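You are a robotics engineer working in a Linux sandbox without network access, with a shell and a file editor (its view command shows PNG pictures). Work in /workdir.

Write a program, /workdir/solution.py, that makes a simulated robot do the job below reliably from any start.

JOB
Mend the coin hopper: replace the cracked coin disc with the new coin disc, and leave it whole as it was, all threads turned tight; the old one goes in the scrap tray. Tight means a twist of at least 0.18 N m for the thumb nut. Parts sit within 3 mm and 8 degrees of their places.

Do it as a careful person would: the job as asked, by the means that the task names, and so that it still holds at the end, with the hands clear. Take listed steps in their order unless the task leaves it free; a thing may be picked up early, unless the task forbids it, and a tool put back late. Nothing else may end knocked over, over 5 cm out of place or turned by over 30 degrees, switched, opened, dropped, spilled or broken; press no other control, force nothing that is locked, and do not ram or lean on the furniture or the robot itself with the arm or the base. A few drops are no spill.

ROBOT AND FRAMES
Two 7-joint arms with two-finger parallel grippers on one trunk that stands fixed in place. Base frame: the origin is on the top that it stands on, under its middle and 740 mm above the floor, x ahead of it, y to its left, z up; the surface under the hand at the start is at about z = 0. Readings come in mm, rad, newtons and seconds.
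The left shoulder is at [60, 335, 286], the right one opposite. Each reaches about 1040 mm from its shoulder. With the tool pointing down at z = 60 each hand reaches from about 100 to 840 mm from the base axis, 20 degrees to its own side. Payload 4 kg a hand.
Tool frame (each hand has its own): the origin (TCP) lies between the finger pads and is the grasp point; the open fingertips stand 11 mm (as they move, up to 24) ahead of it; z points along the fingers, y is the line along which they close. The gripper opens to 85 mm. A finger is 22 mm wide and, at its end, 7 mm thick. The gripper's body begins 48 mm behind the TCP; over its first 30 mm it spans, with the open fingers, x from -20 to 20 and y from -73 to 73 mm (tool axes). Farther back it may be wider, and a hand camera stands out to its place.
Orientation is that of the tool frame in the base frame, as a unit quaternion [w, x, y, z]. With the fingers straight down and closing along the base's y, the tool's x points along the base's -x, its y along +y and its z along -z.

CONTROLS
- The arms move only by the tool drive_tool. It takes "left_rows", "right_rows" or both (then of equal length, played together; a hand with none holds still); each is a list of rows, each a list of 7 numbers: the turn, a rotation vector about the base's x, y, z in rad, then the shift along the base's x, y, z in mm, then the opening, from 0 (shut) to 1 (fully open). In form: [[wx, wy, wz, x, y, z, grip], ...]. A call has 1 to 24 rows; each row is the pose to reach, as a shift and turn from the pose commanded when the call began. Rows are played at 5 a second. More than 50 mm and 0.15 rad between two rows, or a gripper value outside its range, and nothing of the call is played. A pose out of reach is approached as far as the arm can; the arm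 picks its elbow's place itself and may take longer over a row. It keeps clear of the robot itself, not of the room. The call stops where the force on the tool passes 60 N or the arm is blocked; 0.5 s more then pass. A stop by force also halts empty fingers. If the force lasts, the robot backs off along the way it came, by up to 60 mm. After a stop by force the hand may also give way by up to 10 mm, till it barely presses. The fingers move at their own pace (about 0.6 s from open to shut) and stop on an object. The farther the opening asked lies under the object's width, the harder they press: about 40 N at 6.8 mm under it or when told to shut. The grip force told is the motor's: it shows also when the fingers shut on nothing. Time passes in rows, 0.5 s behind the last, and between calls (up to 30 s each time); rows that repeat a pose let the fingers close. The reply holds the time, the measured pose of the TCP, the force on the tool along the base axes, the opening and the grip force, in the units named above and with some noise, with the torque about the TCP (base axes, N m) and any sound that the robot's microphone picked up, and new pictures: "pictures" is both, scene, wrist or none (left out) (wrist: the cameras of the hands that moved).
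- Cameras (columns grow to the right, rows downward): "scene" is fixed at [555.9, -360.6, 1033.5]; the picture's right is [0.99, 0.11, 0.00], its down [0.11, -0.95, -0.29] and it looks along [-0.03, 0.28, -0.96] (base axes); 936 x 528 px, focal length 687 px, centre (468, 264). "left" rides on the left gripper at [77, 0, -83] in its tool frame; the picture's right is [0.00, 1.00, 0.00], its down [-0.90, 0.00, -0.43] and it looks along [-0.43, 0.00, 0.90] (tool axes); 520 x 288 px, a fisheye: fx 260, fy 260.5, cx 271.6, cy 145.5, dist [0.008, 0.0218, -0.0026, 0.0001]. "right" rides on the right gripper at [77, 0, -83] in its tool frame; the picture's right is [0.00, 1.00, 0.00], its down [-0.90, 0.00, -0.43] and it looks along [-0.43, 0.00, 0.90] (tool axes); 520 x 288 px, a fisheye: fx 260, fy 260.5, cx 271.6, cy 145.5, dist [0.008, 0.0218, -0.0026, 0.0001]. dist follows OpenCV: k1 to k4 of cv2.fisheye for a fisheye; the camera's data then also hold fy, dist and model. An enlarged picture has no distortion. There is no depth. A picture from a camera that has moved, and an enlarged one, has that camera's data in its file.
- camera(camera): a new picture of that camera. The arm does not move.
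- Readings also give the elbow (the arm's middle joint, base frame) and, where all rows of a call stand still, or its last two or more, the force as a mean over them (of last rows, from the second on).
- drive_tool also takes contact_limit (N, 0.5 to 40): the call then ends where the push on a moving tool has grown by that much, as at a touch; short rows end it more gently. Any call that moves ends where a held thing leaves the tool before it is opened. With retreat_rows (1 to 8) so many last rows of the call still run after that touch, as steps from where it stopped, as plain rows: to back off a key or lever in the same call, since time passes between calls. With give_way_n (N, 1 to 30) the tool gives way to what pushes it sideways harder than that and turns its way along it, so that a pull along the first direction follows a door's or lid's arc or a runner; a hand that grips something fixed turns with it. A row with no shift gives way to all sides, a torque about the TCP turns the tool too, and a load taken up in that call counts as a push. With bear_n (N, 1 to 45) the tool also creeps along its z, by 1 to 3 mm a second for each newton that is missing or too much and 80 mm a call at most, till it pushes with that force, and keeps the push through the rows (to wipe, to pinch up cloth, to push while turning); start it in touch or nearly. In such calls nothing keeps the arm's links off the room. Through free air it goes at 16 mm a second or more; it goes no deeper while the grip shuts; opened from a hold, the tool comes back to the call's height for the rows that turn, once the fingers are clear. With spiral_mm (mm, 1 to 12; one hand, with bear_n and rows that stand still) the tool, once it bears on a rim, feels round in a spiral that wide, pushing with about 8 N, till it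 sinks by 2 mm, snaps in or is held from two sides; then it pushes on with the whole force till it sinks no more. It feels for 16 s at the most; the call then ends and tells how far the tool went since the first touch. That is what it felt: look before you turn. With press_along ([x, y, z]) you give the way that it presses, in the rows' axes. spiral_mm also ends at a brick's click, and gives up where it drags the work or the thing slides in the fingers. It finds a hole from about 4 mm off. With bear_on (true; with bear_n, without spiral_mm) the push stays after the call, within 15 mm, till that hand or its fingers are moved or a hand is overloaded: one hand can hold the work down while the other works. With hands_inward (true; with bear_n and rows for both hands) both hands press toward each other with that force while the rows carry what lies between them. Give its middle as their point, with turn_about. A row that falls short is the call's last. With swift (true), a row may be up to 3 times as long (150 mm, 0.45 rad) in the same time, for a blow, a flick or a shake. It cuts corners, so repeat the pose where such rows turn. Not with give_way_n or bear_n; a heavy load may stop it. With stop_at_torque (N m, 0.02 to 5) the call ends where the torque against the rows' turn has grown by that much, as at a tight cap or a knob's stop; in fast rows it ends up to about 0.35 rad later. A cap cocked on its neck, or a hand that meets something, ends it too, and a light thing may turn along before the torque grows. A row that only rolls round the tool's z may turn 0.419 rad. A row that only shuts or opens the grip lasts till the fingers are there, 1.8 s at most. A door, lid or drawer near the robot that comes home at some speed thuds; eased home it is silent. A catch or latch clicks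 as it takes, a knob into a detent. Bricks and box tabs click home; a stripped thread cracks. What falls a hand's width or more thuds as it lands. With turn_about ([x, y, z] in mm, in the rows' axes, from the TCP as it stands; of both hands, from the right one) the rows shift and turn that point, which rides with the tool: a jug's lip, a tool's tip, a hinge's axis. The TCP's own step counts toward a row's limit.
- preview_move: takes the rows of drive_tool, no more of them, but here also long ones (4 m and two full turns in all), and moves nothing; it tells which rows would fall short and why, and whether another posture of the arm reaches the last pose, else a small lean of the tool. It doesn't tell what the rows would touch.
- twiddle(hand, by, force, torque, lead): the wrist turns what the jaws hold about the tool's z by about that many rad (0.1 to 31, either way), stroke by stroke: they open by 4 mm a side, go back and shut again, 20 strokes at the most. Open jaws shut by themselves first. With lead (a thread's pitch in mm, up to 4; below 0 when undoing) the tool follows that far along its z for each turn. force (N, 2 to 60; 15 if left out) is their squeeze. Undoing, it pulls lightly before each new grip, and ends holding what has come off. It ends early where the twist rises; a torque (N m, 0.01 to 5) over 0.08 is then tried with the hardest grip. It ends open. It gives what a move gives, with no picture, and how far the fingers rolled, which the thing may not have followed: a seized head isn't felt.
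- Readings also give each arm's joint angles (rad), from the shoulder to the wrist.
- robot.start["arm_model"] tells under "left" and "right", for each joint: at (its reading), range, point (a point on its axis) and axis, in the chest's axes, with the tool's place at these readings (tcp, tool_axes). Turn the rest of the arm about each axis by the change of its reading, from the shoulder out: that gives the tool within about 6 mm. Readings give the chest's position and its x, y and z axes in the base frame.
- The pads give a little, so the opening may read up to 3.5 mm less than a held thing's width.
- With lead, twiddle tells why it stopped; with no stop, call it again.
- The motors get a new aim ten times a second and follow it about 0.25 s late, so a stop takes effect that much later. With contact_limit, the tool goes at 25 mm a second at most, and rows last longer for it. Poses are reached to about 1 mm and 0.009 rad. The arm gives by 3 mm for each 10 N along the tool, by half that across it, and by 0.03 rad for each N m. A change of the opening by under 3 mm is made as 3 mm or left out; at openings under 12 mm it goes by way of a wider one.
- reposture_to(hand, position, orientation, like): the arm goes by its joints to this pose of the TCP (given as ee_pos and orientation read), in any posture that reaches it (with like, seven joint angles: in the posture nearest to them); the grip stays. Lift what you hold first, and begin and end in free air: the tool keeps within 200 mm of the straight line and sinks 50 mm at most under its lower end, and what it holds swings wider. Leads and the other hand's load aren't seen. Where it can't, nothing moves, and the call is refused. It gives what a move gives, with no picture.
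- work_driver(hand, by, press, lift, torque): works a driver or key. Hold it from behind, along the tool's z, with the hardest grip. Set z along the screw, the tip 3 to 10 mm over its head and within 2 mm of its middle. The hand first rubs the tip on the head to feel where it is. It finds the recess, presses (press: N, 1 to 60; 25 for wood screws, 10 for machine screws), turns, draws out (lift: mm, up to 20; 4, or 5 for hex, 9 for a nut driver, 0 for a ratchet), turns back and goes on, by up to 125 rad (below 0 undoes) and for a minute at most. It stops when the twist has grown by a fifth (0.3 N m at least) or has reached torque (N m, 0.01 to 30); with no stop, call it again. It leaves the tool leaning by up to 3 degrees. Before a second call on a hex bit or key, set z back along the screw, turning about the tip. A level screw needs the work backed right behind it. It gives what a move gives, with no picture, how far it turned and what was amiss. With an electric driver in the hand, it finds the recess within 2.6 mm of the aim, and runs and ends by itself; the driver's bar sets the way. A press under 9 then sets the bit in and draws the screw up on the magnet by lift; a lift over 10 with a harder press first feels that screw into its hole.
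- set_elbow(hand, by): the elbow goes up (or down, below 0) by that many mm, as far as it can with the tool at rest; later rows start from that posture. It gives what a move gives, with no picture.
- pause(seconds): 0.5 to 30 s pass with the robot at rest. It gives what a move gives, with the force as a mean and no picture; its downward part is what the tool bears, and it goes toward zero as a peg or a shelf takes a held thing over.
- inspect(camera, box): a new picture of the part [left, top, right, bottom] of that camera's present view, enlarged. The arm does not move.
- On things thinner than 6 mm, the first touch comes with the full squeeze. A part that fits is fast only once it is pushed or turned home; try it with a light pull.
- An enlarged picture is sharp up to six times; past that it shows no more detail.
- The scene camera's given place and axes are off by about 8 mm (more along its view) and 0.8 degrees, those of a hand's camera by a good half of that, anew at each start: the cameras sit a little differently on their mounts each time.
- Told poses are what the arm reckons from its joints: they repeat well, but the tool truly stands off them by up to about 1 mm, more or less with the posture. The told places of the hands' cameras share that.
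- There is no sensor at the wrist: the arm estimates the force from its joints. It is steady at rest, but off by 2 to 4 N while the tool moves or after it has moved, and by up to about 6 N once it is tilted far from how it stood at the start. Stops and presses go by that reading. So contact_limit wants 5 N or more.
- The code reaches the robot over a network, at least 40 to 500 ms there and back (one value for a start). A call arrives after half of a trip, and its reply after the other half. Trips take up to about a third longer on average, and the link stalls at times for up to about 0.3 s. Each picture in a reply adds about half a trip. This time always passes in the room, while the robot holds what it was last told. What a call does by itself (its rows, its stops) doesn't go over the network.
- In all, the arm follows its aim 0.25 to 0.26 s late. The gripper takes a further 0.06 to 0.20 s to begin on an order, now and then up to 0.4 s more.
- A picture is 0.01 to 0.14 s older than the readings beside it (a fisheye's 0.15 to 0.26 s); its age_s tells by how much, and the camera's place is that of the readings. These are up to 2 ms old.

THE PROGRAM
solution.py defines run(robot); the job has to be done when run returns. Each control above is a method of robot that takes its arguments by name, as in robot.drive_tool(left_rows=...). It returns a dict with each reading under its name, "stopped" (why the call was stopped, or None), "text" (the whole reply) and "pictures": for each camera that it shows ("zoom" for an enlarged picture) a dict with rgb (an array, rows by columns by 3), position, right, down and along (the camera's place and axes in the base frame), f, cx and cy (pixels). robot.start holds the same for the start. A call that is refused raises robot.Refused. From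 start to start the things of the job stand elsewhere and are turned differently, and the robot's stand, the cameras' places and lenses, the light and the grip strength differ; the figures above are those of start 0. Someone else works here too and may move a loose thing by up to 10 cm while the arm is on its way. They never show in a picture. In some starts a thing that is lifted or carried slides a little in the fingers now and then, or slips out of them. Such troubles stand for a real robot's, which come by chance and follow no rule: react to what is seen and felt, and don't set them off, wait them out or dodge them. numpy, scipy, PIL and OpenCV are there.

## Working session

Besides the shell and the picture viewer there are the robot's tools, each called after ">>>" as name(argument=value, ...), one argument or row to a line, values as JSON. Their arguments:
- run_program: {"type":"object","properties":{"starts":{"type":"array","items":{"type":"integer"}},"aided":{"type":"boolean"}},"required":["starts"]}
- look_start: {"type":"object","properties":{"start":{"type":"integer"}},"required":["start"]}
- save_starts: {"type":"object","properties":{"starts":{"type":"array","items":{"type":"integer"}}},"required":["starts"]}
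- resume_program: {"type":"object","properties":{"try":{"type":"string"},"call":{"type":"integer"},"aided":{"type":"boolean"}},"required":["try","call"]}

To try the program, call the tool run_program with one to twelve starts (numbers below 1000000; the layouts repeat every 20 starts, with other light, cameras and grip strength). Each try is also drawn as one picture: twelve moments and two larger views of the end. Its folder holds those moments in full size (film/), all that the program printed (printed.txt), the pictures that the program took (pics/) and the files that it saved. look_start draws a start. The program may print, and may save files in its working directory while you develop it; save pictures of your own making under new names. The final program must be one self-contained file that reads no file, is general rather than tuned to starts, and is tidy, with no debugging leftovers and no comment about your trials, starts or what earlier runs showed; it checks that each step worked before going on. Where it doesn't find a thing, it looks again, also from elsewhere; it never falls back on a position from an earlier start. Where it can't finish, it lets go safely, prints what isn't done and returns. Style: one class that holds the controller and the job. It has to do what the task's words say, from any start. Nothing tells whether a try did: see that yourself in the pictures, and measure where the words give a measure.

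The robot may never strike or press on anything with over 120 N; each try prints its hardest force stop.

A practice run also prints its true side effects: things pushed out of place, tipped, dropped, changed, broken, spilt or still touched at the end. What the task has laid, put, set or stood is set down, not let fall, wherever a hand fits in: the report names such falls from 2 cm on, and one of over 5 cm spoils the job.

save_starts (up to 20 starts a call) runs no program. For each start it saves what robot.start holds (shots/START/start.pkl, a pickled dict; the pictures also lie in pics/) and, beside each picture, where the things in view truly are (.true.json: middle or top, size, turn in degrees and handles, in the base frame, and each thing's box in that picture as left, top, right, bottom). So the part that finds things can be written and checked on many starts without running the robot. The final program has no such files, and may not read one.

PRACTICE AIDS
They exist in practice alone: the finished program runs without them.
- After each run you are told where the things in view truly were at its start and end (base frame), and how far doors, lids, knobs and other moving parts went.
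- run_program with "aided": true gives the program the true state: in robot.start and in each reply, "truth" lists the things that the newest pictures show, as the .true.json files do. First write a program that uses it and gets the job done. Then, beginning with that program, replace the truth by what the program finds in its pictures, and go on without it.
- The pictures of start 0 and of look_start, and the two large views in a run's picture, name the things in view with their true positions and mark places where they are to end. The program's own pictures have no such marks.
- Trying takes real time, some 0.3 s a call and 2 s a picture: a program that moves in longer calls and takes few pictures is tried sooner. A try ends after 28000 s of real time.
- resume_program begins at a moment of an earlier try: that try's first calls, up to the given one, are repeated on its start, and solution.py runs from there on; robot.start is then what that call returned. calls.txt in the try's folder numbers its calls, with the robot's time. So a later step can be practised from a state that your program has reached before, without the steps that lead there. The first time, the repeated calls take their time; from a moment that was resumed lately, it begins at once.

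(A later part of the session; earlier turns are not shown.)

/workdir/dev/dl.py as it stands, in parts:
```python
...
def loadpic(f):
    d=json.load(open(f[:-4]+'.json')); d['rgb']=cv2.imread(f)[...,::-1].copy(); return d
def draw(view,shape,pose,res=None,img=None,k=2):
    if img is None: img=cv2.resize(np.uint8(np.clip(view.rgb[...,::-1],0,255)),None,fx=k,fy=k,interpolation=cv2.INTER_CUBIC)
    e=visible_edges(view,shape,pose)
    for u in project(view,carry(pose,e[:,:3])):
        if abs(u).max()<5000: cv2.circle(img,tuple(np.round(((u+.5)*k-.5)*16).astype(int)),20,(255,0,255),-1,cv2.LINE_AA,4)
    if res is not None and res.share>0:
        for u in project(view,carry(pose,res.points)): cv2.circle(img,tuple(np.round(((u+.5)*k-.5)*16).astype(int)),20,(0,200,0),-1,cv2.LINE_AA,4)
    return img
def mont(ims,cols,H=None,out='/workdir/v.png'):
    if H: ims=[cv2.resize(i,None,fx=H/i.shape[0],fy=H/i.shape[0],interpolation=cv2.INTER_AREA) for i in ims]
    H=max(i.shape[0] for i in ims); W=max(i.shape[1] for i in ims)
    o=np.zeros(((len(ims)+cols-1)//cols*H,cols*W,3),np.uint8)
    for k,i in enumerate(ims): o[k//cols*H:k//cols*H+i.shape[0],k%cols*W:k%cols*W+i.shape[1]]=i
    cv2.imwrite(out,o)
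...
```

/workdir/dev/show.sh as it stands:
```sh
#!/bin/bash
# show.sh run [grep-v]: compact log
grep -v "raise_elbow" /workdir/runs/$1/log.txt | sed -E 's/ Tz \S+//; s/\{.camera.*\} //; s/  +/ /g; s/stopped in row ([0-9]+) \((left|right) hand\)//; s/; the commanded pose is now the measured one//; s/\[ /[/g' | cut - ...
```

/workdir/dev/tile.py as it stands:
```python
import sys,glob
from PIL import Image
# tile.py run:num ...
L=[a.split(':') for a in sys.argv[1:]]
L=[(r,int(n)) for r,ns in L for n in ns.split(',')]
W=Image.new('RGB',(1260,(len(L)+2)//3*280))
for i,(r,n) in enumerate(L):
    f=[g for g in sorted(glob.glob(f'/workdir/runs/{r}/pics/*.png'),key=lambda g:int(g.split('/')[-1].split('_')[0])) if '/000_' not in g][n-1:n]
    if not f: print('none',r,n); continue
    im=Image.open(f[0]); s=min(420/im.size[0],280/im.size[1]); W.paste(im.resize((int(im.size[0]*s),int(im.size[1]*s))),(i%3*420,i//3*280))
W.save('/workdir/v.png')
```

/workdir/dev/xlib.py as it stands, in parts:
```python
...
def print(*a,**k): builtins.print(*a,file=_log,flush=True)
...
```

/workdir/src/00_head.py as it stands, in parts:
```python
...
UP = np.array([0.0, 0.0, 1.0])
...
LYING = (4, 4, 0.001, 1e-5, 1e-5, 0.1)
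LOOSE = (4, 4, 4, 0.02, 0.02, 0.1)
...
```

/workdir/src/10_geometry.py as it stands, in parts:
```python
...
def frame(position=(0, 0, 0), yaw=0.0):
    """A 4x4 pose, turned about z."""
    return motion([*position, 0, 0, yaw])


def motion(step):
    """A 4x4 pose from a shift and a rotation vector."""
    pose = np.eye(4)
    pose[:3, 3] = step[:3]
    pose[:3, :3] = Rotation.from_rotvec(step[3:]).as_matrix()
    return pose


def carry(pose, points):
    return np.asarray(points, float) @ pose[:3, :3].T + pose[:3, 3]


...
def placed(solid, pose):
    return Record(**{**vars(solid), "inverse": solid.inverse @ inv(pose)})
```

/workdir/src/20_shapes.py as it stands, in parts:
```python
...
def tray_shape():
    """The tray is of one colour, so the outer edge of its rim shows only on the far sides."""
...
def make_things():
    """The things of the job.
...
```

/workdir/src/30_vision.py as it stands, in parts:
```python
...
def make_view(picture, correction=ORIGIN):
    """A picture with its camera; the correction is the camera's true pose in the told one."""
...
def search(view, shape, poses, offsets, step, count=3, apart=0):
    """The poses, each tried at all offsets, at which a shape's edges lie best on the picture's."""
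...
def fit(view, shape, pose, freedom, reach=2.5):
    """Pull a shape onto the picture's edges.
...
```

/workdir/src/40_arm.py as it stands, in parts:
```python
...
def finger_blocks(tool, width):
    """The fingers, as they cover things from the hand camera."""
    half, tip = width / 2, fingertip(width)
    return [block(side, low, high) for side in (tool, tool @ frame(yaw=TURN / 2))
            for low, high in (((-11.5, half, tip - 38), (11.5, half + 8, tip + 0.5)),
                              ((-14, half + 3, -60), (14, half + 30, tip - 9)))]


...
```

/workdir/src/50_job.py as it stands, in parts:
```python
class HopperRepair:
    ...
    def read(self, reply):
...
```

```bash
cd /workdir && W=230 bash dev/show.sh 052_start333 | grep -n "scrap tray" | head -50; W=230 bash dev/show.sh 052_start333 | awk '/Done: take off the stirrer/{f=1} f' | head -60
```

```text
12: SIGHT scrap tray share 0.75/1.00 cpu 0.1 [30.4 -164.8 -0.1] -19.2 lean 0.5 
284: SIGHT scrap tray share 0.47/0.75 cpu 0.4 [19.9 -155.8 -0. ] -18.8 lean 0.0 err [0.9 1.2 -0.5] yaw 0.2 tilt 0
295: SIGHT scrap tray share 0.36/0.75 cpu 0.2 NONE
298: SIGHT scrap tray share 0.22/0.96 cpu 0.3 NONE
300: SIGHT scrap tray share 0.13/0.69 cpu 0.3 NONE
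302: SIGHT scrap tray share 0.22/0.81 cpu 0.3 NONE
305: SIGHT scrap tray share 0.16/1.06 cpu 0.1 NONE
307: SIGHT scrap tray share 0.25/1.00 cpu 0.1 NONE
309: SIGHT scrap tray share 0.18/1.00 cpu 0.1 NONE
314: SIGHT scrap tray share 0.28/1.06 cpu 0.3 NONE
316: SIGHT scrap tray share 0.26/1.06 cpu 0.3 NONE
318: SIGHT scrap tray share 0.27/1.06 cpu 0.3 NONE
321: SIGHT scrap tray share 0.20/1.06 cpu 0.1 NONE
323: SIGHT scrap tray share 0.25/1.00 cpu 0.1 NONE
325: SIGHT scrap tray share 0.25/1.00 cpu 0.1 NONE
330: SIGHT scrap tray share 0.28/1.06 cpu 0.3 NONE
332: SIGHT scrap tray share 0.21/1.12 cpu 0.3 NONE
334: SIGHT scrap tray share 0.23/1.06 cpu 0.3 NONE
337: SIGHT scrap tray share 0.20/1.00 cpu 0.1 NONE
339: SIGHT scrap tray share 0.22/1.00 cpu 0.1 NONE
341: SIGHT scrap tray share 0.23/1.00 cpu 0.1 NONE
346: SIGHT scrap tray share 0.25/1.00 cpu 0.3 NONE
348: SIGHT scrap tray share 0.16/1.06 cpu 0.3 NONE
350: SIGHT scrap tray share 0.28/0.89 cpu 0.3 NONE
353: SIGHT scrap tray share 0.21/1.00 cpu 0.1 NONE
355: SIGHT scrap tray share 0.11/1.00 cpu 0.2 NONE
357: SIGHT scrap tray share 0.20/1.00 cpu 0.1 NONE
363: SIGHT scrap tray share 0.30/0.89 cpu 0.3 NONE
365: SIGHT scrap tray share 0.16/0.51 cpu 0.3 NONE
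367: SIGHT scrap tray share 0.19/1.00 cpu 0.3 NONE
371: SIGHT scrap tray share 0.23/1.00 cpu 0.3 NONE
373: SIGHT scrap tray share 0.11/1.00 cpu 0.3 NONE
375: SIGHT scrap tray share 0.17/1.00 cpu 0.3 NONE
384: SIGHT scrap tray share 0.22/1.00 cpu 0.3 NONE
386: SIGHT scrap tray share 0.38/0.84 cpu 0.4 NONE
388: SIGHT scrap tray share 0.10/1.12 cpu 0.4 NONE
402: SIGHT scrap tray share 0.35/1.06 cpu 0.3 NONE
404: SIGHT scrap tray share 0.21/1.00 cpu 0.3 NONE
406: SIGHT scrap tray share 0.21/1.00 cpu 0.3 NONE
411: SIGHT scrap tray share 0.43/1.06 cpu 0.3 NONE
413: SIGHT scrap tray share 0.25/0.83 cpu 0.3 NONE
415: SIGHT scrap tray share 0.16/1.06 cpu 0.3 NONE
422: SIGHT scrap tray share 0.28/1.06 cpu 0.3 NONE
424: SIGHT scrap tray share 0.18/1.00 cpu 0.3 NONE
426: SIGHT scrap tray share 0.12/1.00 cpu 0.3 NONE
430: SIGHT scrap tray share 0.29/1.00 cpu 0.3 NONE
432: SIGHT scrap tray share 0.19/1.00 cpu 0.3 NONE
434: SIGHT scrap tray share 0.15/0.75 cpu 0.3 NONE
438: SIGHT scrap tray share 0.31/1.00 cpu 0.3 NONE
440: SIGHT scrap tray share 0.31/0.62 cpu 0.3 NONE
>>> Done: take off the stirrer.
234 433s l travel/take_route/follow 10 [181.3 -3.3 124. ] r-0.08 l0.39 sw-0.19 j1.1,0.6,-0.3 e [-0.2 0.6 -0.4] F [0.7, -0.1, 1.9] w 35.8 g 0.1 
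235 inspect measure/sight/zoom pic 30
 SIGHT cracked coin disc share 0.77/0.94 cpu 0.3 [180.3 1.2 46. ] -89.8 lean 0.0 err [0.3 1.2 -0.5] yaw 0.2 tilt 0
236 435s l take/descend/slide 2 [184.3 -14.3 105.5] r-0.08 l0.39 sw-0.20 j1.1,0.7,-0.3 e [-0.2 -0.1 0.2] F [-0.3, 0.1, 2.5] w 35.8 g 0.2 
237 437s l descend/lower/slide 8 {'contact_limit': 8} [181.6 -4.3 79.2] r-0.08 l0.39 sw-0.20 j1.1,0.7,-0.3 e [-0.2 -0.2 -0.2] F [0.4, -0.7, 1.7] w 35.8 g 0.1 
238 438s l scrap_old_disc/take/set_jaws 1 [181.5 -4.2 79.5] r-0.08 l0.38 sw-0.20 j1.1,0.7,-0.3 e [-0.3 -0.1 0.1] F [0.8, -0.1, 1.7] w 24.3 g 30.3 
239 440s l take/lift_off/slide 5 [181.7 -4.3 97.7] r-0.08 l0.38 sw-0.20 j1.1,0.7,-0.3 e [-0.1 -0.2 0.3] F [0.5, -0.9, 0.4] w 24.3 g 30.5 
240 441s l take/lift_off/slide 4 [181.9 -4.3 139.8] r-0.08 l0.38 sw-0.19 j1.1,0.6,-0.3 e [0.1 -0.2 0.4] F [1.5, -0.5, -1.1] w 24.3 g 31.1 
241 inspect lift_off/check_hold/zoom pic 31
 HOLD cracked coin disc share 0.82/0.67 [7.2 0.1 33.3] lean 0.1 err [-0.6 1.1 -0.3] yaw 0.2 tilt 0
242 442s l travel/take_route/follow 1 [182.1 -4.2 165.1] r-0.08 l0.38 sw-0.19 j1.0,0.6,-0.3 e [0.2 0.1 0.1] F [0.0, 0.0, 0.3] w 24.3 g 30.3 
243 444s l travel/take_route/follow 4 [146.7 -57.9 164.9] r0.54 l0.38 sw-0.16 j1.1,0.6,-0.2 e [0.4 0. -0.1] F [0.9, 0.6, 0.7] w 24.3 g 30.7 
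244 445s l travel/take_route/follow 4 [99.2 -107.5 165.2] r1.15 l0.38 sw-0.12 j1.2,0.6,-0.2 e [0.3 -0.1 0.2] F [0.2, 0.0, 1.5] w 24.3 g 30.6 
245 446s l travel/take_route/follow 4 [39.5 -150.7 165.6] r1.78 l0.38 sw-0.08 j1.3,0.6,-0.1 e [-0.6 -0.3 0.6] F [0.0, 0.2, -0.1] w 24.3 g 30.4 
246 447s l travel/take_route/follow 1 [23.3 -160. 164.6] r1.93 l0.38 sw-0.06 j1.4,0.5,-0.1 e [-0.5 -0. -0.4] F [0.9, -0.7, -0.4] w 24.3 g 30.8 
247 448s l travel/take_route/follow 4 [24.2 -159.5 82.2] r1.92 l0.38 sw-0.10 j1.3,0.7,-0.1 e [0.4 0.5 -0.4] F [0.8, -1.5, 1.6] w 24.3 g 30.8 
248 inspect measure/sight/zoom pic 32
 SIGHT scrap tray share 0.47/0.75 cpu 0.4 [19.9 -155.8 -0. ] -18.8 lean 0.0 err [0.9 1.2 -0.5] yaw 0.2 tilt 0
249 450s l travel/take_route/follow 3 [22.6 -161.6 82.2] r1.93 l0.38 sw-0.10 j1.3,0.7,-0.1 e [-0.1 0.2 -0.4] F [0.0, -0.9, 1.2] w 24.3 g 31.1 
250 inspect set_down/check_hold/zoom pic 33
 HOLD cracked coin disc share 0.85/0.67 [7.6 -0. 33. ] lean 0.8 err [-0.4 1. -0.8] yaw -0.3 tilt 1
251 453s l lay_in_tray/set_down/slide 3 {'contact_limit': 9} [21.6 -161. 46.7] r1.99 l0.38 sw-0.12 j1.3,0.7,-0.1 e [-0.4 0.4 0.2] F [1.0, -0.7, 1.7] w 24.3 g 30.9 
252 454s l set_down/lower/slide 4 {'contact_limit': 6} [22.5 -161.8 37.3] r1.99 l0.38 sw-0.12 j1.3,0.8,-0.1 e [0.5 -0.4 3.8] F [0.6, 0.9, 1.8] w 24.3 g 31.1 STOP : the force on the tool changed by as much as was asked; the command
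253 455s l set_down/release/set_jaws 1 [21.8 -161.4 37. ] r1.99 l0.38 sw-0.12 j1.3,0.8,-0.1 e [-0.7 0.4 -0.3] F [0.7, 1.2, 1.2] w 35.8 g 0.0 
254 457s l set_down/release/slide 5 [31.6 -158.1 79.9] r1.97 l0.38 sw-0.09 j1.3,0.7,-0.1 e [-0.5 -0. -0.4] F [0.6, -0.1, -1.4] w 35.8 g 0.1 
255 inspect measure/sight/zoom pic 34
 SIGHT cracked coin disc share 0.46/0.94 cpu 0.6 [19.1 -163. 4. ] 1.5 lean 0.0 err [1.1 1. -0.5] yaw 0.5 tilt 0
256 inspect measure/sight/zoom pic 35
 SIGHT scrap tray share 0.36/0.75 cpu 0.2 NONE
257 camera lay_in_tray/find/picture pic 36
258 inspect spot/sight/zoom pic 37
 SIGHT scrap tray share 0.22/0.96 cpu 0.3 NONE
259 inspect spot/sight/zoom pic 38
 SIGHT scrap tray share 0.13/0.69 cpu 0.3 NONE
260 inspect spot/sight/zoom pic 39
 SIGHT scrap tray share 0.22/0.81 cpu 0.3 NONE
261 camera lay_in_tray/find/picture pic 40
262 inspect spot/sight/zoom pic 41
 SIGHT scrap tray share 0.16/1.06 cpu 0.1 NONE
263 inspect spot/sight/zoom pic 42
 SIGHT scrap tray share 0.25/1.00 cpu 0.1 NONE
264 inspect spot/sight/zoom pic 43
 SIGHT scrap tray share 0.18/1.00 cpu 0.1 NONE
265 463s l travel/take_route/follow 6 [45.5 -157. 160. ] r1.39 l0.18 sw-0.07 j1.4,0.6,-0.1 e [-0.3 0.2 0.1] F [0.6, -0.8, -0.4] w 85.1 g 0.0 
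266 465s l travel/take_route/follow 8 [59.7 -155.9 240.2] r0.80 l0.00 sw-0.10 j1.5,0.5,-0.2 e [-0.2 -0.1 0.2] F [0.1, 0.0, -0.5] w 85.1 g 0.0 
267 camera lay_in_tray/find/picture pic 44
268 inspect spot/sight/zoom pic 45
 SIGHT scrap tray share 0.28/1.06 cpu 0.3 NONE
269 inspect spot/sight/zoom pic 46
 SIGHT scrap tray share 0.26/1.06 cpu 0.3 NONE
270 inspect spot/sight/zoom pic 47
 SIGHT scrap tray share 0.27/1.06 cpu 0.3 NONE
271 camera lay_in_tray/find/picture pic 48
272 inspect spot/sight/zoom pic 49
 SIGHT scrap tray share 0.20/1.06 cpu 0.1 NONE
273 inspect spot/sight/zoom pic 50
 SIGHT scrap tray share 0.25/1.00 cpu 0.1 NONE
274 inspect spot/sight/zoom pic 51
 SIGHT scrap tray share 0.25/1.00 cpu 0.1 NONE
```

```bash
cd /workdir && python3 dev/tile.py 052_start333:2,32,34,35,36,37,40,41,44,45,46,52; cat src/30_vision.py; sed -n 1,113p src/20_shapes.py
```

```text
# ---------------------------------------------------------------- pictures

def make_view(picture, correction=ORIGIN):
    """A picture with its camera; the correction is the camera's true pose in the told one."""
    told = np.eye(4)
    told[:3, :3] = Rotation.from_matrix(
        np.column_stack([picture[axis] for axis in ("right", "down", "along")])).as_matrix()
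    told[:3, 3] = picture["position"]
    return Record(rgb=cv2.GaussianBlur(np.float32(picture["rgb"]), (0, 0), 0.7), told=told,
                  pose=told @ correction, dist=picture.get("dist"), hidden=[],
                  focal=np.array([picture["f"], picture.get("fy", picture["f"])]),
                  centre=np.array([picture["cx"], picture["cy"]]) - 0.5)


def project(view, points, camera=None):
    local = carry(inv(view.pose if camera is None else camera), points)
    if view.dist is None:
        flat = local[..., :2] / np.maximum(local[..., 2:], 1e-3)
    else:
        angle = np.arctan2(norm(local[..., :2], axis=-1, keepdims=True), local[..., 2:])
        flat = unit(local[..., :2]) * angle * np.polyval([*view.dist[::-1], 1], angle ** 2)
    return flat * view.focal + view.centre


def inside(view, pixels, margin=2):
    size = np.array(view.rgb.shape[1::-1])
    return ((pixels >= margin) & (pixels <= size - 1 - margin)).all(-1)


def sample(image, pixels):
    """Interpolated values at an array (rows, columns, 2) of pixels; zero outside the image."""
    return cv2.remap(image, np.float32(np.clip(pixels, -9, 9999)), None, cv2.INTER_LINEAR)


def pixels_per_mm(view, point):
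    return view.focal[0] / norm(point - view.pose[:3, 3])


def contours(solid, camera):
    """The edges along which a drum turns away from a camera, if that sees it from the side."""
    towards = unit(carry(solid.inverse, camera))
    if not solid.drum or abs(towards[2]) > 0.7:
        return []
    side, along = solid.half[0] * unit(np.cross(UP, towards)), solid.half[1] * UP
    return [line(*carry(inv(solid.inverse), [point - along, point + along]), spacing=0.7)
            for point in (side, -side)]


def facing(edges, towards):
    """Which edges show from a direction in their own axes."""
    turned = edges[:, 6:] * towards
    return (turned[:, :2].sum(1) > 0) | (turned[:, 2] >= 0)


def visible_edges(view, shape, pose, every=1):
    """The rows of a shape's edges that face the camera and that nothing covers."""
    camera = view.pose[:3, 3]
    sides = [side for solid in shape.solids for side in contours(solid, carry(inv(pose), camera))]
    edges = np.vstack([shape.edges, *sides])[::every]
    points = carry(pose, edges[:, :3])
    towards = unit(camera - points)
    rays = points[:, None] + towards[:, None] * np.geomspace(1.5, 110, 40)[:, None]
    depths = np.minimum(np.arange(30, 190, 3), norm(points - camera, axis=1)[:, None] - 1.5)
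    clear = (distance(shape.solids, carry(inv(pose), rays)).min(1) > -0.2) \
        & (distance(view.hidden, camera - towards[:, None] * depths[..., None]).min(1) > 0.5)
    return edges[facing(edges, towards @ pose[:3, :3]) & clear]


def edge_normals(view, edges, pose):
    """Where edges fall in the picture, and the directions across them there."""
    pixels = project(view, carry(pose, edges[:, :3]))
    along = unit(project(view, carry(pose, edges[:, :3] + 0.2 * edges[:, 3:6])) - pixels)
    return pixels, np.column_stack([-along[:, 1], along[:, 0]])


def edge_field(view, blur):
    """Edge directions as complex numbers of the doubled angle, alike for weak and strong edges."""
    rgb = cv2.GaussianBlur(view.rgb, (0, 0), max(0.4, blur / 3))
    slope = (cv2.Sobel(rgb, -1, 1, 0) + 1j * cv2.Sobel(rgb, -1, 0, 1)) / 8
    power = (np.abs(slope) ** 2).sum(2)
    field = (slope ** 2).sum(2) / (power + 4 * np.median(power) + 6)
    return cv2.GaussianBlur(np.float32(np.dstack([field.real, field.imag])), (0, 0), blur)


def search(view, shape, poses, offsets, step, count=3, apart=0):
    """The poses, each tried at all offsets, at which a shape's edges lie best on the picture's."""
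    if not len(offsets):
        return []
    centre = poses[0][:3, 3] + offsets.mean(0)
    field = edge_field(view, max(0.7, 0.45 * step * pixels_per_mm(view, centre)))
    scores = np.zeros((len(poses), len(offsets)))
    for row, pose in zip(scores, poses):
        middle = shifted(pose, offsets.mean(0))
        edges = visible_edges(view, shape, middle, len(shape.edges) // 160 + 1)
        if len(edges) < 10:
            continue
        doubled = (edge_normals(view, edges, middle)[1] @ [1, 1j]) ** 2
        for first in range(0, len(offsets), 4000):
            points = carry(pose, edges[:, :3]) + offsets[first:first + 4000, None]
            values = sample(field, project(view, points))
            row[first:first + 4000] = (values[..., 0] @ doubled.real
                                       + values[..., 1] @ doubled.imag) / len(edges)
    best = []
    for _ in range(count):
        which, where = np.unravel_index(scores.argmax(), scores.shape)
        if scores[which, where] < 0 and best:
            break
        best.append(shifted(poses[which], offsets[where]))
        akin = np.array(poses)[:, :3, 2] @ poses[which][:3, 2] > 0.992
        scores[np.ix_(akin, norm(offsets - offsets[where], axis=1) < max(apart, 1.6 * step))] = -1
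    return best


def find_edges(view, pixels, normals, reach):
    """How far along its normal the nearest clear edge lies from each pixel, and its strength."""
    steps = np.arange(-math.ceil(reach) - 2, math.ceil(reach) + 2.1, 0.5)
    across = pixels[:, None] + normals[:, None] * steps[:, None]
    aside = 1.5 * (normals @ [[0, 1], [-1, 0]])[:, None]
    left, middle, right = (sample(view.rgb, across + k * aside) for k in (-1, 0, 1))
    colour = (left + middle + right) / 3
    slope = norm(colour[:, 2:] - colour[:, :-2], axis=2)
    slope = np.maximum(slope - 0.25 * norm(left - right, axis=2)[:, 1:-1], 0)
    before, here, after = slope[:, :-2], slope[:, 1:-1], slope[:, 2:]
    steps = steps[2:-2]
    merit = np.sqrt(here) * ((here >= before) & (here > after)) * np.exp(-(steps / reach) ** 2)
    index = np.arange(len(pixels)), merit.argmax(1)
    bend = before[index] - 2 * here[index] + after[index]
    fine = np.clip(0.25 * (before[index] - after[index]) / np.minimum(bend, -1e-6), -0.5, 0.5)
    return steps[index[1]] + fine, here[index] * (merit[index] > 0)


def fit(view, shape, pose, freedom, reach=2.5):
    """Pull a shape onto the picture's edges.

    freedom gives the spread allowed in each of the six ways that the shape may shift and turn.
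    The result holds the pose, how much of the shape is shown, and the share of that which the
    picture bears out.
    """
    freedom = np.array([*freedom[:5], freedom[5] if shape.period else 1e-5])
    scale = pixels_per_mm(view, pose[:3, 3])
    state = np.zeros(6)

    def posed(values):
        return pose @ motion(values * freedom)

    for width in reach * np.array([1, 1, 0.6, 0.4, 0.25, 0.15, 0.1, 0.1]):
        width = max(2.0, width * scale)
        edges = visible_edges(view, shape, posed(state))
        pixels, normals = edge_normals(view, edges, posed(state))
        shown = inside(view, pixels, width + 3)
        if shown.sum() < 15:
            return Record(pose=pose, share=0.0, shown=0.0)
        edges, pixels, normals = edges[shown], pixels[shown], normals[shown]
        away, strength = find_edges(view, pixels, normals, width)
        slopes = np.column_stack([
            ((project(view, carry(posed(state + nudge), edges[:, :3])) - pixels) * normals).sum(1)
            for nudge in np.eye(6) * 1e-3]) * 1e3
        change = np.zeros(6)
        for spread in (0.7, 0.4, 0.3):
            miss = (away - slopes @ change) / (spread * width)
            weight = strength ** 2 / (strength ** 2 + 25) / (1 + miss ** 2) ** 2 / width ** 2
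            change = np.linalg.solve(slopes.T @ (slopes * weight[:, None]) + np.eye(6),
                                     slopes.T @ (away * weight) - state)
        state += change
    good = (np.abs(away - slopes @ change) < max(0.8, 0.2 * scale)) & (strength > 2.0)
    expected = facing(shape.edges, (0.2, 0.3, 1)).sum()
    return Record(pose=posed(state), share=good.mean(), shown=len(edges) / expected)


def colour_mask(view, colour):
    """Where a wide picture has a colour, judged against the grey of the table."""
    hue, saturation, value = cv2.split(cv2.cvtColor(
        view.rgb / np.float32(np.median(view.rgb.reshape(-1, 3), axis=0) + 1), cv2.COLOR_RGB2HSV))
    if colour == "white":
        return np.float32((saturation < 0.25) & (value > 1.15))
    middle, spread, least, most = {"blue": (210, 30, 0.3, 1), "yellow": (48, 18, 0.52, 1),
                                   "red": (0, 18, 0.35, 1), "tan": (38, 22, 0.2, 0.58)}[colour]
    return np.float32((np.abs(wrap(hue - middle, 360)) < spread)
                      & (saturation > least) & (saturation <= most))


def turned_copies(shape, pose, spread=TURN):
    """A pose turned about its upright, finely enough for a search, up to spread either way."""
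    span = min(spread, shape.period / 2)
    count = math.ceil(span * min(shape.radius, 150) / shape.step / 1.4)
    return [pose @ frame(yaw=span * k / max(count, 1))
            for k in range(-count, count + (span < shape.period / 2 or not count))]


def tumbled_copies(shape, pose):
    """A pose leaning about the thing's middle: any way if it is round, else as it can rest."""
    middle = frame(shape.height / 2 * UP)
    level = frame((pose @ middle)[:3, 3], math.atan2(pose[1, 0], pose[0, 0]))
    postures, leans = (0,), grid(TURN / 2, 0.17)
    if shape.period:
        postures, leans = shape.postures, grid(30 / shape.radius, 8 / shape.radius)
    return [level @ motion([0, 0, 0, roll, 0, 0]) @ motion([0, 0, 0, *lean]) @ inv(middle)
            for roll in postures for lean in leans]


def locate(view, shape, pose, reach, freedom):
    """The best fit of a shape within some reach of a pose."""
    step = max(min(shape.step, 2), 1.5 / pixels_per_mm(view, pose[:3, 3]))
    if freedom is TUMBLED:
        guesses, count, pull = tumbled_copies(shape, pose), 30, max(1.3 * step, shape.radius / 13)
    else:
        depths = 8 * np.arange(-round(freedom[2] / 5), round(freedom[2] / 5) + 1)
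        guesses = [shifted(pose, depth * unit((pose - view.pose)[:3, 3])) for depth in depths]
        count, pull = 3, 1.3 * step
    poses = [turned for guess in guesses
             for turned in turned_copies(shape, guess, reach / min(shape.radius, 100))]
    starts = [pose] + search(view, shape, poses, grid(reach, step), step, count)
    return max((fit(view, shape, start, freedom, pull) for start in starts),
               key=lambda result: (result.share - 0.4) * result.shown)


def coloured_places(view, thing, places, others):
    """Those places at which a wide picture has a thing's colour, and no other thing explains it.

    A small thing that is lost may show any outline, so its place has to be near a patch's middle.
    """
    shape, mask = thing.shape, colour_mask(view, thing.shape.colour)
    for other in others:
        if other is not thing and bulk_of(other) and other.shape.colour in (shape.colour, None):
            pixels = project(view, carry(other.pose, other.shape.edges[:, :3]))
            cv2.fillConvexPoly(mask, cv2.convexHull(np.int32(np.clip(pixels, -9999, 9999))), 0)
    size = 0.4 * shape.radius * pixels_per_mm(view, places.mean(0))
    amount = cv2.GaussianBlur(mask, (0, 0), size)
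    if thing.lost and thing.kind != "bowl":
        amount *= amount > 0.7 * cv2.dilate(amount, np.ones((2 * int(size) + 3,) * 2))
    pixels = project(view, places + UP * shape.height / 2)
    found = np.concatenate([sample(amount, some[None])[0]
                            for some in np.array_split(pixels, len(pixels) // 30000 + 1)])
    return places[found > shape.tint]


def in_sight(view, places, solids):
    """Those places that the camera looks down on, and that none of the solids hides from it."""
    starts, gone = places + 10 * UP, np.zeros(len(places))
    rays = view.pose[:3, 3] - starts
    for _ in range(20):
        room = distance(solids, starts + unit(rays) * gone[:, None]) - 5
        gone = np.minimum(gone + np.maximum(room, 0), norm(rays, axis=1))
    return places[(room > 1) & (unit(rays)[:, 2] > 0.22)]


def grounded(view, shape, pose, floor=0):
    """A pose slid along the line of sight till it rests on a floor; level, if it nearly is."""
    middle = frame(0.7 * shape.height * UP)
    if lean_of(pose) < 0.12:
        pose = swung(pose @ middle, UP) @ inv(middle)
    sight = (pose @ middle - view.pose)[:3, 3]
    return shifted(pose, sight * (floor - lowest(shape, pose)) / sight[2])


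def solve_hand_eye(sightings, guess, shape):
    """The camera's true pose in its told one, and the pose of a thing seen from several sides.

    Each sighting is a told camera pose and the pose of the thing in that camera's axes.
    """
    middle = frame((0, 0, 0.75 * shape.height))
    lean_error = max(0.0015, 0.15 / shape.radius)

    def thing(values):
        return shifted(guess @ frame(yaw=values[8]), (*values[6:8], 0))

    def misses(values):
        rows = [values[:3] / 5, values[3:6] / 0.008]
        for told, relative in sightings:
            seen, wanted = told @ motion(values[:6]) @ relative @ middle, thing(values) @ middle
            rows += [(seen - wanted)[:3, 3] / 0.25, turn_between(wanted, seen) / lean_error]
        return np.concatenate(rows)

    result = least_squares(misses, np.zeros(9), x_scale=[1] * 3 + [0.01] * 3 + [1, 1, 0.01])
    return motion(result.x[:6]), thing(result.x), np.abs(result.fun[6:]).max()


# ---------------------------------------------------------------- shapes
# An edge is a row: a point, its tangent, the way that its wall faces (x and y), and whether its
# level face looks up or down (z). It shows where one of the two does; if it has neither, always.
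# A part's origin is the middle of its underside.

def ring(radius, height, centre=(0, 0), wall=0, face=0, spacing=1.5):
    angles = np.linspace(0, TURN, max(24, int(TURN * radius / spacing)), endpoint=False)
    out = np.column_stack([np.cos(angles), np.sin(angles), 0 * angles])
    return np.hstack([out * radius + [*centre, height], np.cross(UP, out),
                      out * wall + UP * (face or -abs(wall))])


def line(start, end, wall=0, face=0, spacing=1.5):
    along = np.subtract(end, start)
    count = max(3, int(norm(along) / spacing))
    points = start + along * (np.arange(count)[:, None] + 1) / (count + 1)
    rest = np.r_[unit(along), np.cross(unit(along), UP) * wall + UP * (face or -abs(wall))]
    return np.hstack([points, np.tile(rest, (count, 1))])


def square(half, height, part=1.0, **style):
    side = line((half, -half * part, height), (half, half * part, height), **style)
    return repeated(side, 4)


def repeated(edges, times):
    """Edges copied round the z axis."""
    turns = [frame(yaw=TURN * k / times)[:3, :3] for k in range(times)]
    return np.vstack([(edges.reshape(-1, 3) @ turn.T).reshape(-1, 9) for turn in turns])


def moved(edges, shift):
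    return edges + np.r_[shift, np.zeros(6)]


def mirrored(edges):
    return np.vstack([edges, edges * np.tile([1, -1, 1], 3)])


def nut_shape():
    edges = [ring(13.07, 17, spacing=1), ring(3.25, 17, spacing=0.6),
             ring(13, 5, wall=1, spacing=1), ring(7.8, 0, wall=1, spacing=0.8),
             ring(3.25, 0.5, face=-1)]
    solids = [drum(ORIGIN, 14.2, 5.8, 16.2), drum(ORIGIN, 7.9, 0.4, 5)]
    return Record(edges=np.vstack(edges), solids=solids, colour="yellow", period=0,
                  radius=14, height=17, step=1.5, tint=0.2)


def cap_shape():
    edges = [ring(11, 16, spacing=1), ring(8, 19, spacing=1), ring(11, 0, spacing=1)]
    return Record(edges=np.vstack(edges), solids=[drum(ORIGIN, 11, 0, 16), drum(ORIGIN, 8, 0, 19)],
                  colour="yellow", period=0, radius=11, height=19, step=1.5, tint=0.2)


def stirrer_shape():
    flank = [line((13, 2.45, 11.7), (30, 2.45, 11.7), spacing=0.9),
             line((30, 2.45, 0.1), (13, 2.45, 0.1), wall=1, spacing=0.9),
             line((30.8, 2.45, 0), (30.8, 2.45, 11.7), spacing=2)]
    tip = line((31, -2, 11.5), (31, 2, 11.5), spacing=0.5)
    blade = np.vstack([mirrored(np.vstack(flank)), tip])
    edges = [ring(12, 14, spacing=1), ring(12, 0, wall=1, spacing=1), repeated(blade, 2),
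             square(5.58, 14, face=1, spacing=0.9), square(5.58, 0, face=-1, spacing=0.9)]
    solids = [drum(ORIGIN, 12, 0, 14), block(ORIGIN, (-31, -2.4, 0), (31, 2.4, 11.7))]
    return Record(edges=np.vstack(edges), solids=solids, colour="red", period=TURN / 2,
                  radius=31, height=14, step=1.5, tint=0.15, postures=(0, TURN / 4, -TURN / 4))


def disc_shape(colour):
    edges = [ring(12, 19, face=1)]
    for face, plate, hub in ((1, 5, 19), (-1, 0, 0)):
        edges += [square(5.58, hub, face=face, spacing=0.9)]
        for wall in (0, 1):
            edges += [ring(41.5, plate, wall=wall, face=face, spacing=4),
                      repeated(ring(11.9, plate, (19, 19), wall=-wall, face=face, spacing=3), 4)]
    return Record(edges=np.vstack(edges), solids=[drum(ORIGIN, 12, 0, 19)], colour=colour,
                  period=TURN / 4, radius=42, height=19, step=2.5, tint=0.25,
                  postures=(0, TURN / 2))


def bowl_shape():
    ear = [mirrored(line((32, 48.95, 3.5), (99, 12.75, 3.5), spacing=2)),
           line((102, -8, 3.5), (102, 8, 3.5)), line((-28, 50.3, 3.5), (28, 50.3, 3.5), spacing=3),
           ring(4.3, 3.5, (88, 0), spacing=1)]
    edges = [ring(50.42, 54, spacing=3), ring(46.85, 54, spacing=3), repeated(np.vstack(ear), 2)]
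    wall = [block(frame(yaw=yaw), (44, -12.5, 6), (48.5, 12.5, 53))
            for yaw in np.arange(12) * TURN / 12]
    return Record(edges=np.vstack(edges), solids=wall, colour="blue", period=TURN / 2,
                  radius=103, height=54, step=3, tint=0.3, postures=(0,))


def hopper_shape():
    """The whole hopper, as it looks with bowl and nuts on."""
    bowl, nut = bowl_shape(), nut_shape()
    nuts = repeated(moved(nut.edges[nut.edges[:, 2] == nut.height][::2], (STUD, 0, SEAT["nut"])), 2)
    edges = [moved(bowl.edges, (0, 0, SEAT["bowl"])), nuts,
             moved(cap_shape().edges[::2], (0, 0, SEAT["cap"]))]
    solids = [placed(solid, frame((0, 0, SEAT["bowl"]))) for solid in bowl.solids] \
        + [drum(frame((x, 0, SEAT["nut"])), 13, 0, 17) for x in (-STUD, STUD)]
    return Record(edges=np.vstack(edges), solids=solids, colour="blue", period=TURN / 2,
                  radius=110, height=108, step=3, tint=0.3)


def tray_shape():
    """The tray is of one colour, so the outer edge of its rim shows only on the far sides."""
    corner = ring(10, 35.5, (51.8, 51.8), spacing=1)
    edges = [square(61.8, 35.5, 0.84, wall=-1, spacing=3), square(59.2, 35.5, 0.85, spacing=6),
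             square(61, 0, 0.84, wall=1, spacing=5), repeated(corner[1:len(corner) // 4], 4)]
    return Record(edges=np.vstack(edges), solids=[], colour="red", period=TURN / 4,
                  radius=88, height=35, step=3, tint=0.25)
```

View /workdir/v.png

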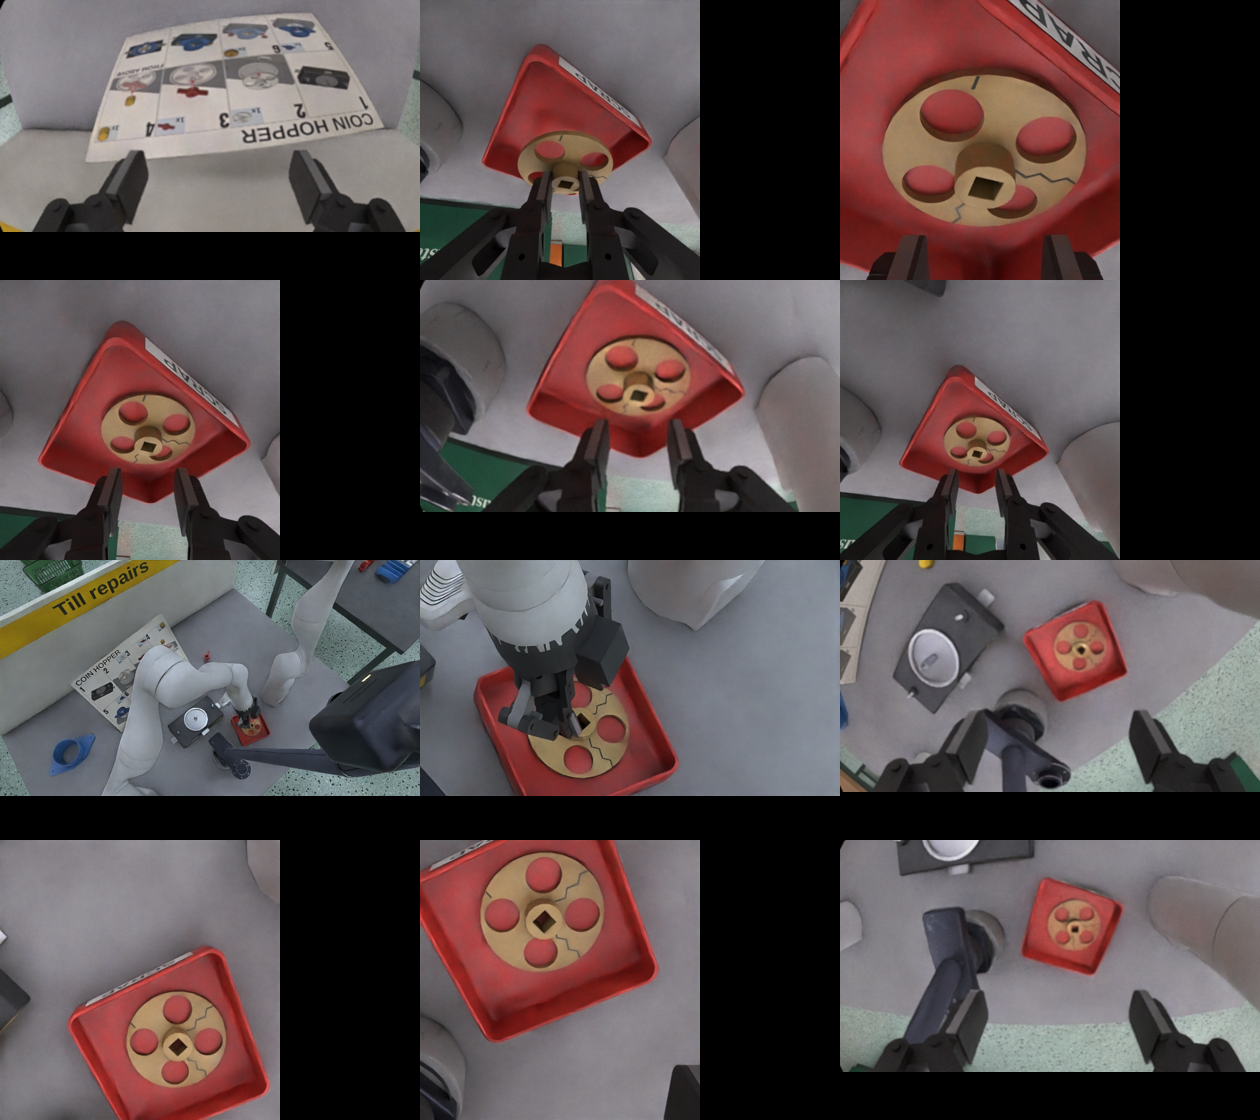

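```bash
cd /workdir && cat > dev/shares.py <<'E'
import glob,re,sys,collections,numpy as np
D=collections.defaultdict(list)
for f in sorted(glob.glob('/workdir/runs/*/log.txt')):
    run=f.split('/')[-2]
    if int(run[:3])<int(sys.argv[1]): continue
    prev='';before=''
    for l in open(f):
        if l[:1].isdigit():
            if ' inspect ' not in l and ' camera ' not in l: before=l.split()[3].split('/')[-2] if '/' in l.split()[3] else ''
            prev=l
        m=re.match(r'\s+(SIGHT|HOLD) (.*) share (\S+)/(\S+)',l)
        if m and ('measure/sight' in prev or m[1]=='HOLD' or 'calibrate/sight' in prev):
            name=m[2].replace('first ','').replace('second ','')
            D[(m[1],name,'cal' if 'calibrate/' in prev else 'rel' if before=='release' else '')].append((float(m[3]),run.replace('_start',':'),int(prev.split()[-1])))
for k,v in sorted(D.items()):
    s=np.array([a[0] for a in v]); v.sort()
    print(*k,len(v),np.percentile(s,[2,10,50]).round(2),'n<.55:',(s<.55).sum(),[a for a in v if .3<a[0]<.52][:5])
E
python3 dev/shares.py 40
```

```text
HOLD bowl  171 [0.77 0.79 0.83] n<.55: 0 []
HOLD cracked coin disc  119 [0.8  0.85 0.9 ] n<.55: 0 []
HOLD new coin disc  64 [0.84 0.86 0.89] n<.55: 0 []
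HOLD spindle cap  191 [0.88 0.94 0.98] n<.55: 0 []
HOLD stirrer  171 [0.75 0.84 0.91] n<.55: 0 []
HOLD thumb nut  240 [0.68 0.89 0.99] n<.55: 1 [(0.39, '052:353', 28)]
SIGHT bowl  119 [0.78 0.82 0.87] n<.55: 1 []
SIGHT bowl rel 106 [0.78 0.81 0.86] n<.55: 0 []
SIGHT cracked coin disc  136 [0.2  0.22 0.73] n<.55: 56 [(0.31, '048:274', 90), (0.32, '048:274', 60), (0.33, '048:274', 72), (0.34, '048:274', 75), (0.34, '048:274', 93)]
SIGHT cracked coin disc cal 4 [0.83 0.84 0.88] n<.55: 0 []
SIGHT cracked coin disc rel 57 [0.46 0.63 0.78] n<.55: 4 [(0.46, '052:333', 34), (0.48, '048:260', 76), (0.49, '043:270', 34)]
SIGHT hopper cal 272 [0.89 0.9  0.93] n<.55: 0 []
SIGHT new coin disc  89 [0.09 0.47 0.85] n<.55: 11 [(0.44, '040:56', 75), (0.48, '040:56', 78), (0.5, '043:270', 36)]
SIGHT new coin disc cal 4 [0.9 0.9 0.9] n<.55: 0 []
SIGHT new coin disc rel 60 [0.73 0.81 0.84] n<.55: 0 []
SIGHT scrap tray  58 [0.48 0.59 0.71] n<.55: 3 [(0.47, '052:333', 32)]
SIGHT scrap tray rel 55 [0.48 0.56 0.66] n<.55: 4 [(0.36, '052:333', 35), (0.48, '049:289', 82), (0.51, '048:266', 40)]
SIGHT spindle cap  222 [0.84 0.94 0.98] n<.55: 2 []
SIGHT spindle cap rel 80 [0.91 0.94 0.98] n<.55: 0 []
SIGHT stirrer  140 [0.58 0.8  0.88] n<.55: 3 []
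SIGHT stirrer rel 111 [0.47 0.84 0.92] n<.55: 3 [(0.38, '040:56', 45), (0.38, '048:276', 45), (0.42, '048:266', 59)]
SIGHT thumb nut  452 [0.73 0.81 0.97] n<.55: 2 []
SIGHT thumb nut rel 147 [0.71 0.74 0.87] n<.55: 0 []
```

```bash
cd /workdir && cat > dev/t_tray2.py <<'E'
exec(open('/workdir/dev/dl.py').read())
import re
def nums(s): return [float(x) for x in re.findall(r'-?\d+\.?\d*(?:e[-+]?\d+)?',s)]
def cases(name,first=40):
    out=[]
    for f in sorted(glob.glob('/workdir/runs/*/log.txt')):
        run=f.split('/')[-2]
        if int(run[:3])<first: continue
        pics=[g for g in sorted(glob.glob(f'/workdir/runs/{run}/pics/*.png'),key=lambda g:int(g.split('/')[-1].split('_')[0])) if '/000_' not in g]
        C={};hand='r';pose=None;prev='';w=36;hold=None
        for l in open(f):
            if l[:1].isdigit():
                if ' inspect ' not in l and ' camera ' not in l: hand=l.split()[2]; w=float(re.search(r' w (\S+)',l)[1])
                prev=l
            if l.startswith('   CAL'): v=nums(l); C[hand]=motion([*v[:3],*np.radians(v[3:6])])
            if l.startswith('   SIGHT '+name):
                v=nums(l)
                if 'NONE' not in l: pose=frame((*v[3:5],0 if 'tray' in name else v[5]),math.radians(v[6]))
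                if 'measure/sight' in prev and v[0]>.3 and pose is not None:
                    n=int(prev.split()[-1])
                    if n<=len(pics): out.append(Record(run=run,n=n,f=pics[n-1],C=C[hand],pose=pose,share=v[0],w=w))
    return out
MOUNT=np.eye(4); MOUNT[:3,:3]=Rotation.from_matrix(np.array([[0,1,0],[-.9,0,-.43],[-.43,0,.9]]).T/[1,.9975,.9975]).as_matrix(); MOUNT[:3,3]=77,0,-83
def view_for(c):
    v=make_view(loadpic(c.f),c.C); tool=v.told@inv(MOUNT); v.hidden=finger_blocks(tool,c.w)
    if c.w<27: v.hidden+=[placed(b,frame(carry(tool,(0,0,24))-9*UP)) for b in make_things().old.bulk]
    return v
if __name__=='__main__':
    cs=sorted(cases('scrap tray'),key=lambda c:c.share); sh=tray_shape(); ims=[]; R=[]
    for c in cs[:40]:
        v=view_for(c); a=fit(v,sh,c.pose,LYING,2.6); b=fit(v,sh,c.pose,(4,4,1,.005,.005,.1),2.6); d=fit(v,sh,c.pose,LOOSE,2.6)
        R.append((c.share,a.share,b.share,d.share,b.pose[2,3]))
        if len(ims)<6: print(c.run,c.n,np.array(R[-1])); ims.append(draw(v,sh,a.pose,k=1))
    print(np.mean(R,0),np.min(R,0)); mont(ims,3,H=520)
E
python3 dev/t_tray2.py
```

```text
052_start333 35 [ 0.36  0.34  0.66  0.63 -1.05]
052_start333 32 [ 0.47  0.59  0.68  0.77 -0.79]
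049_start289 82 [ 0.48  0.48  0.59  0.62 -0.82]
048_start266 40 [ 0.51  0.52  0.74  0.74 -0.52]
049_start283 51 [ 0.53  0.56  0.77  0.8  -0.54]
049_start289 79 [ 0.53  0.48  0.67  0.7  -0.64]
[ 0.58  0.65  0.74  0.76 -0.39] [ 0.36  0.34  0.39  0.45 -1.05]
```

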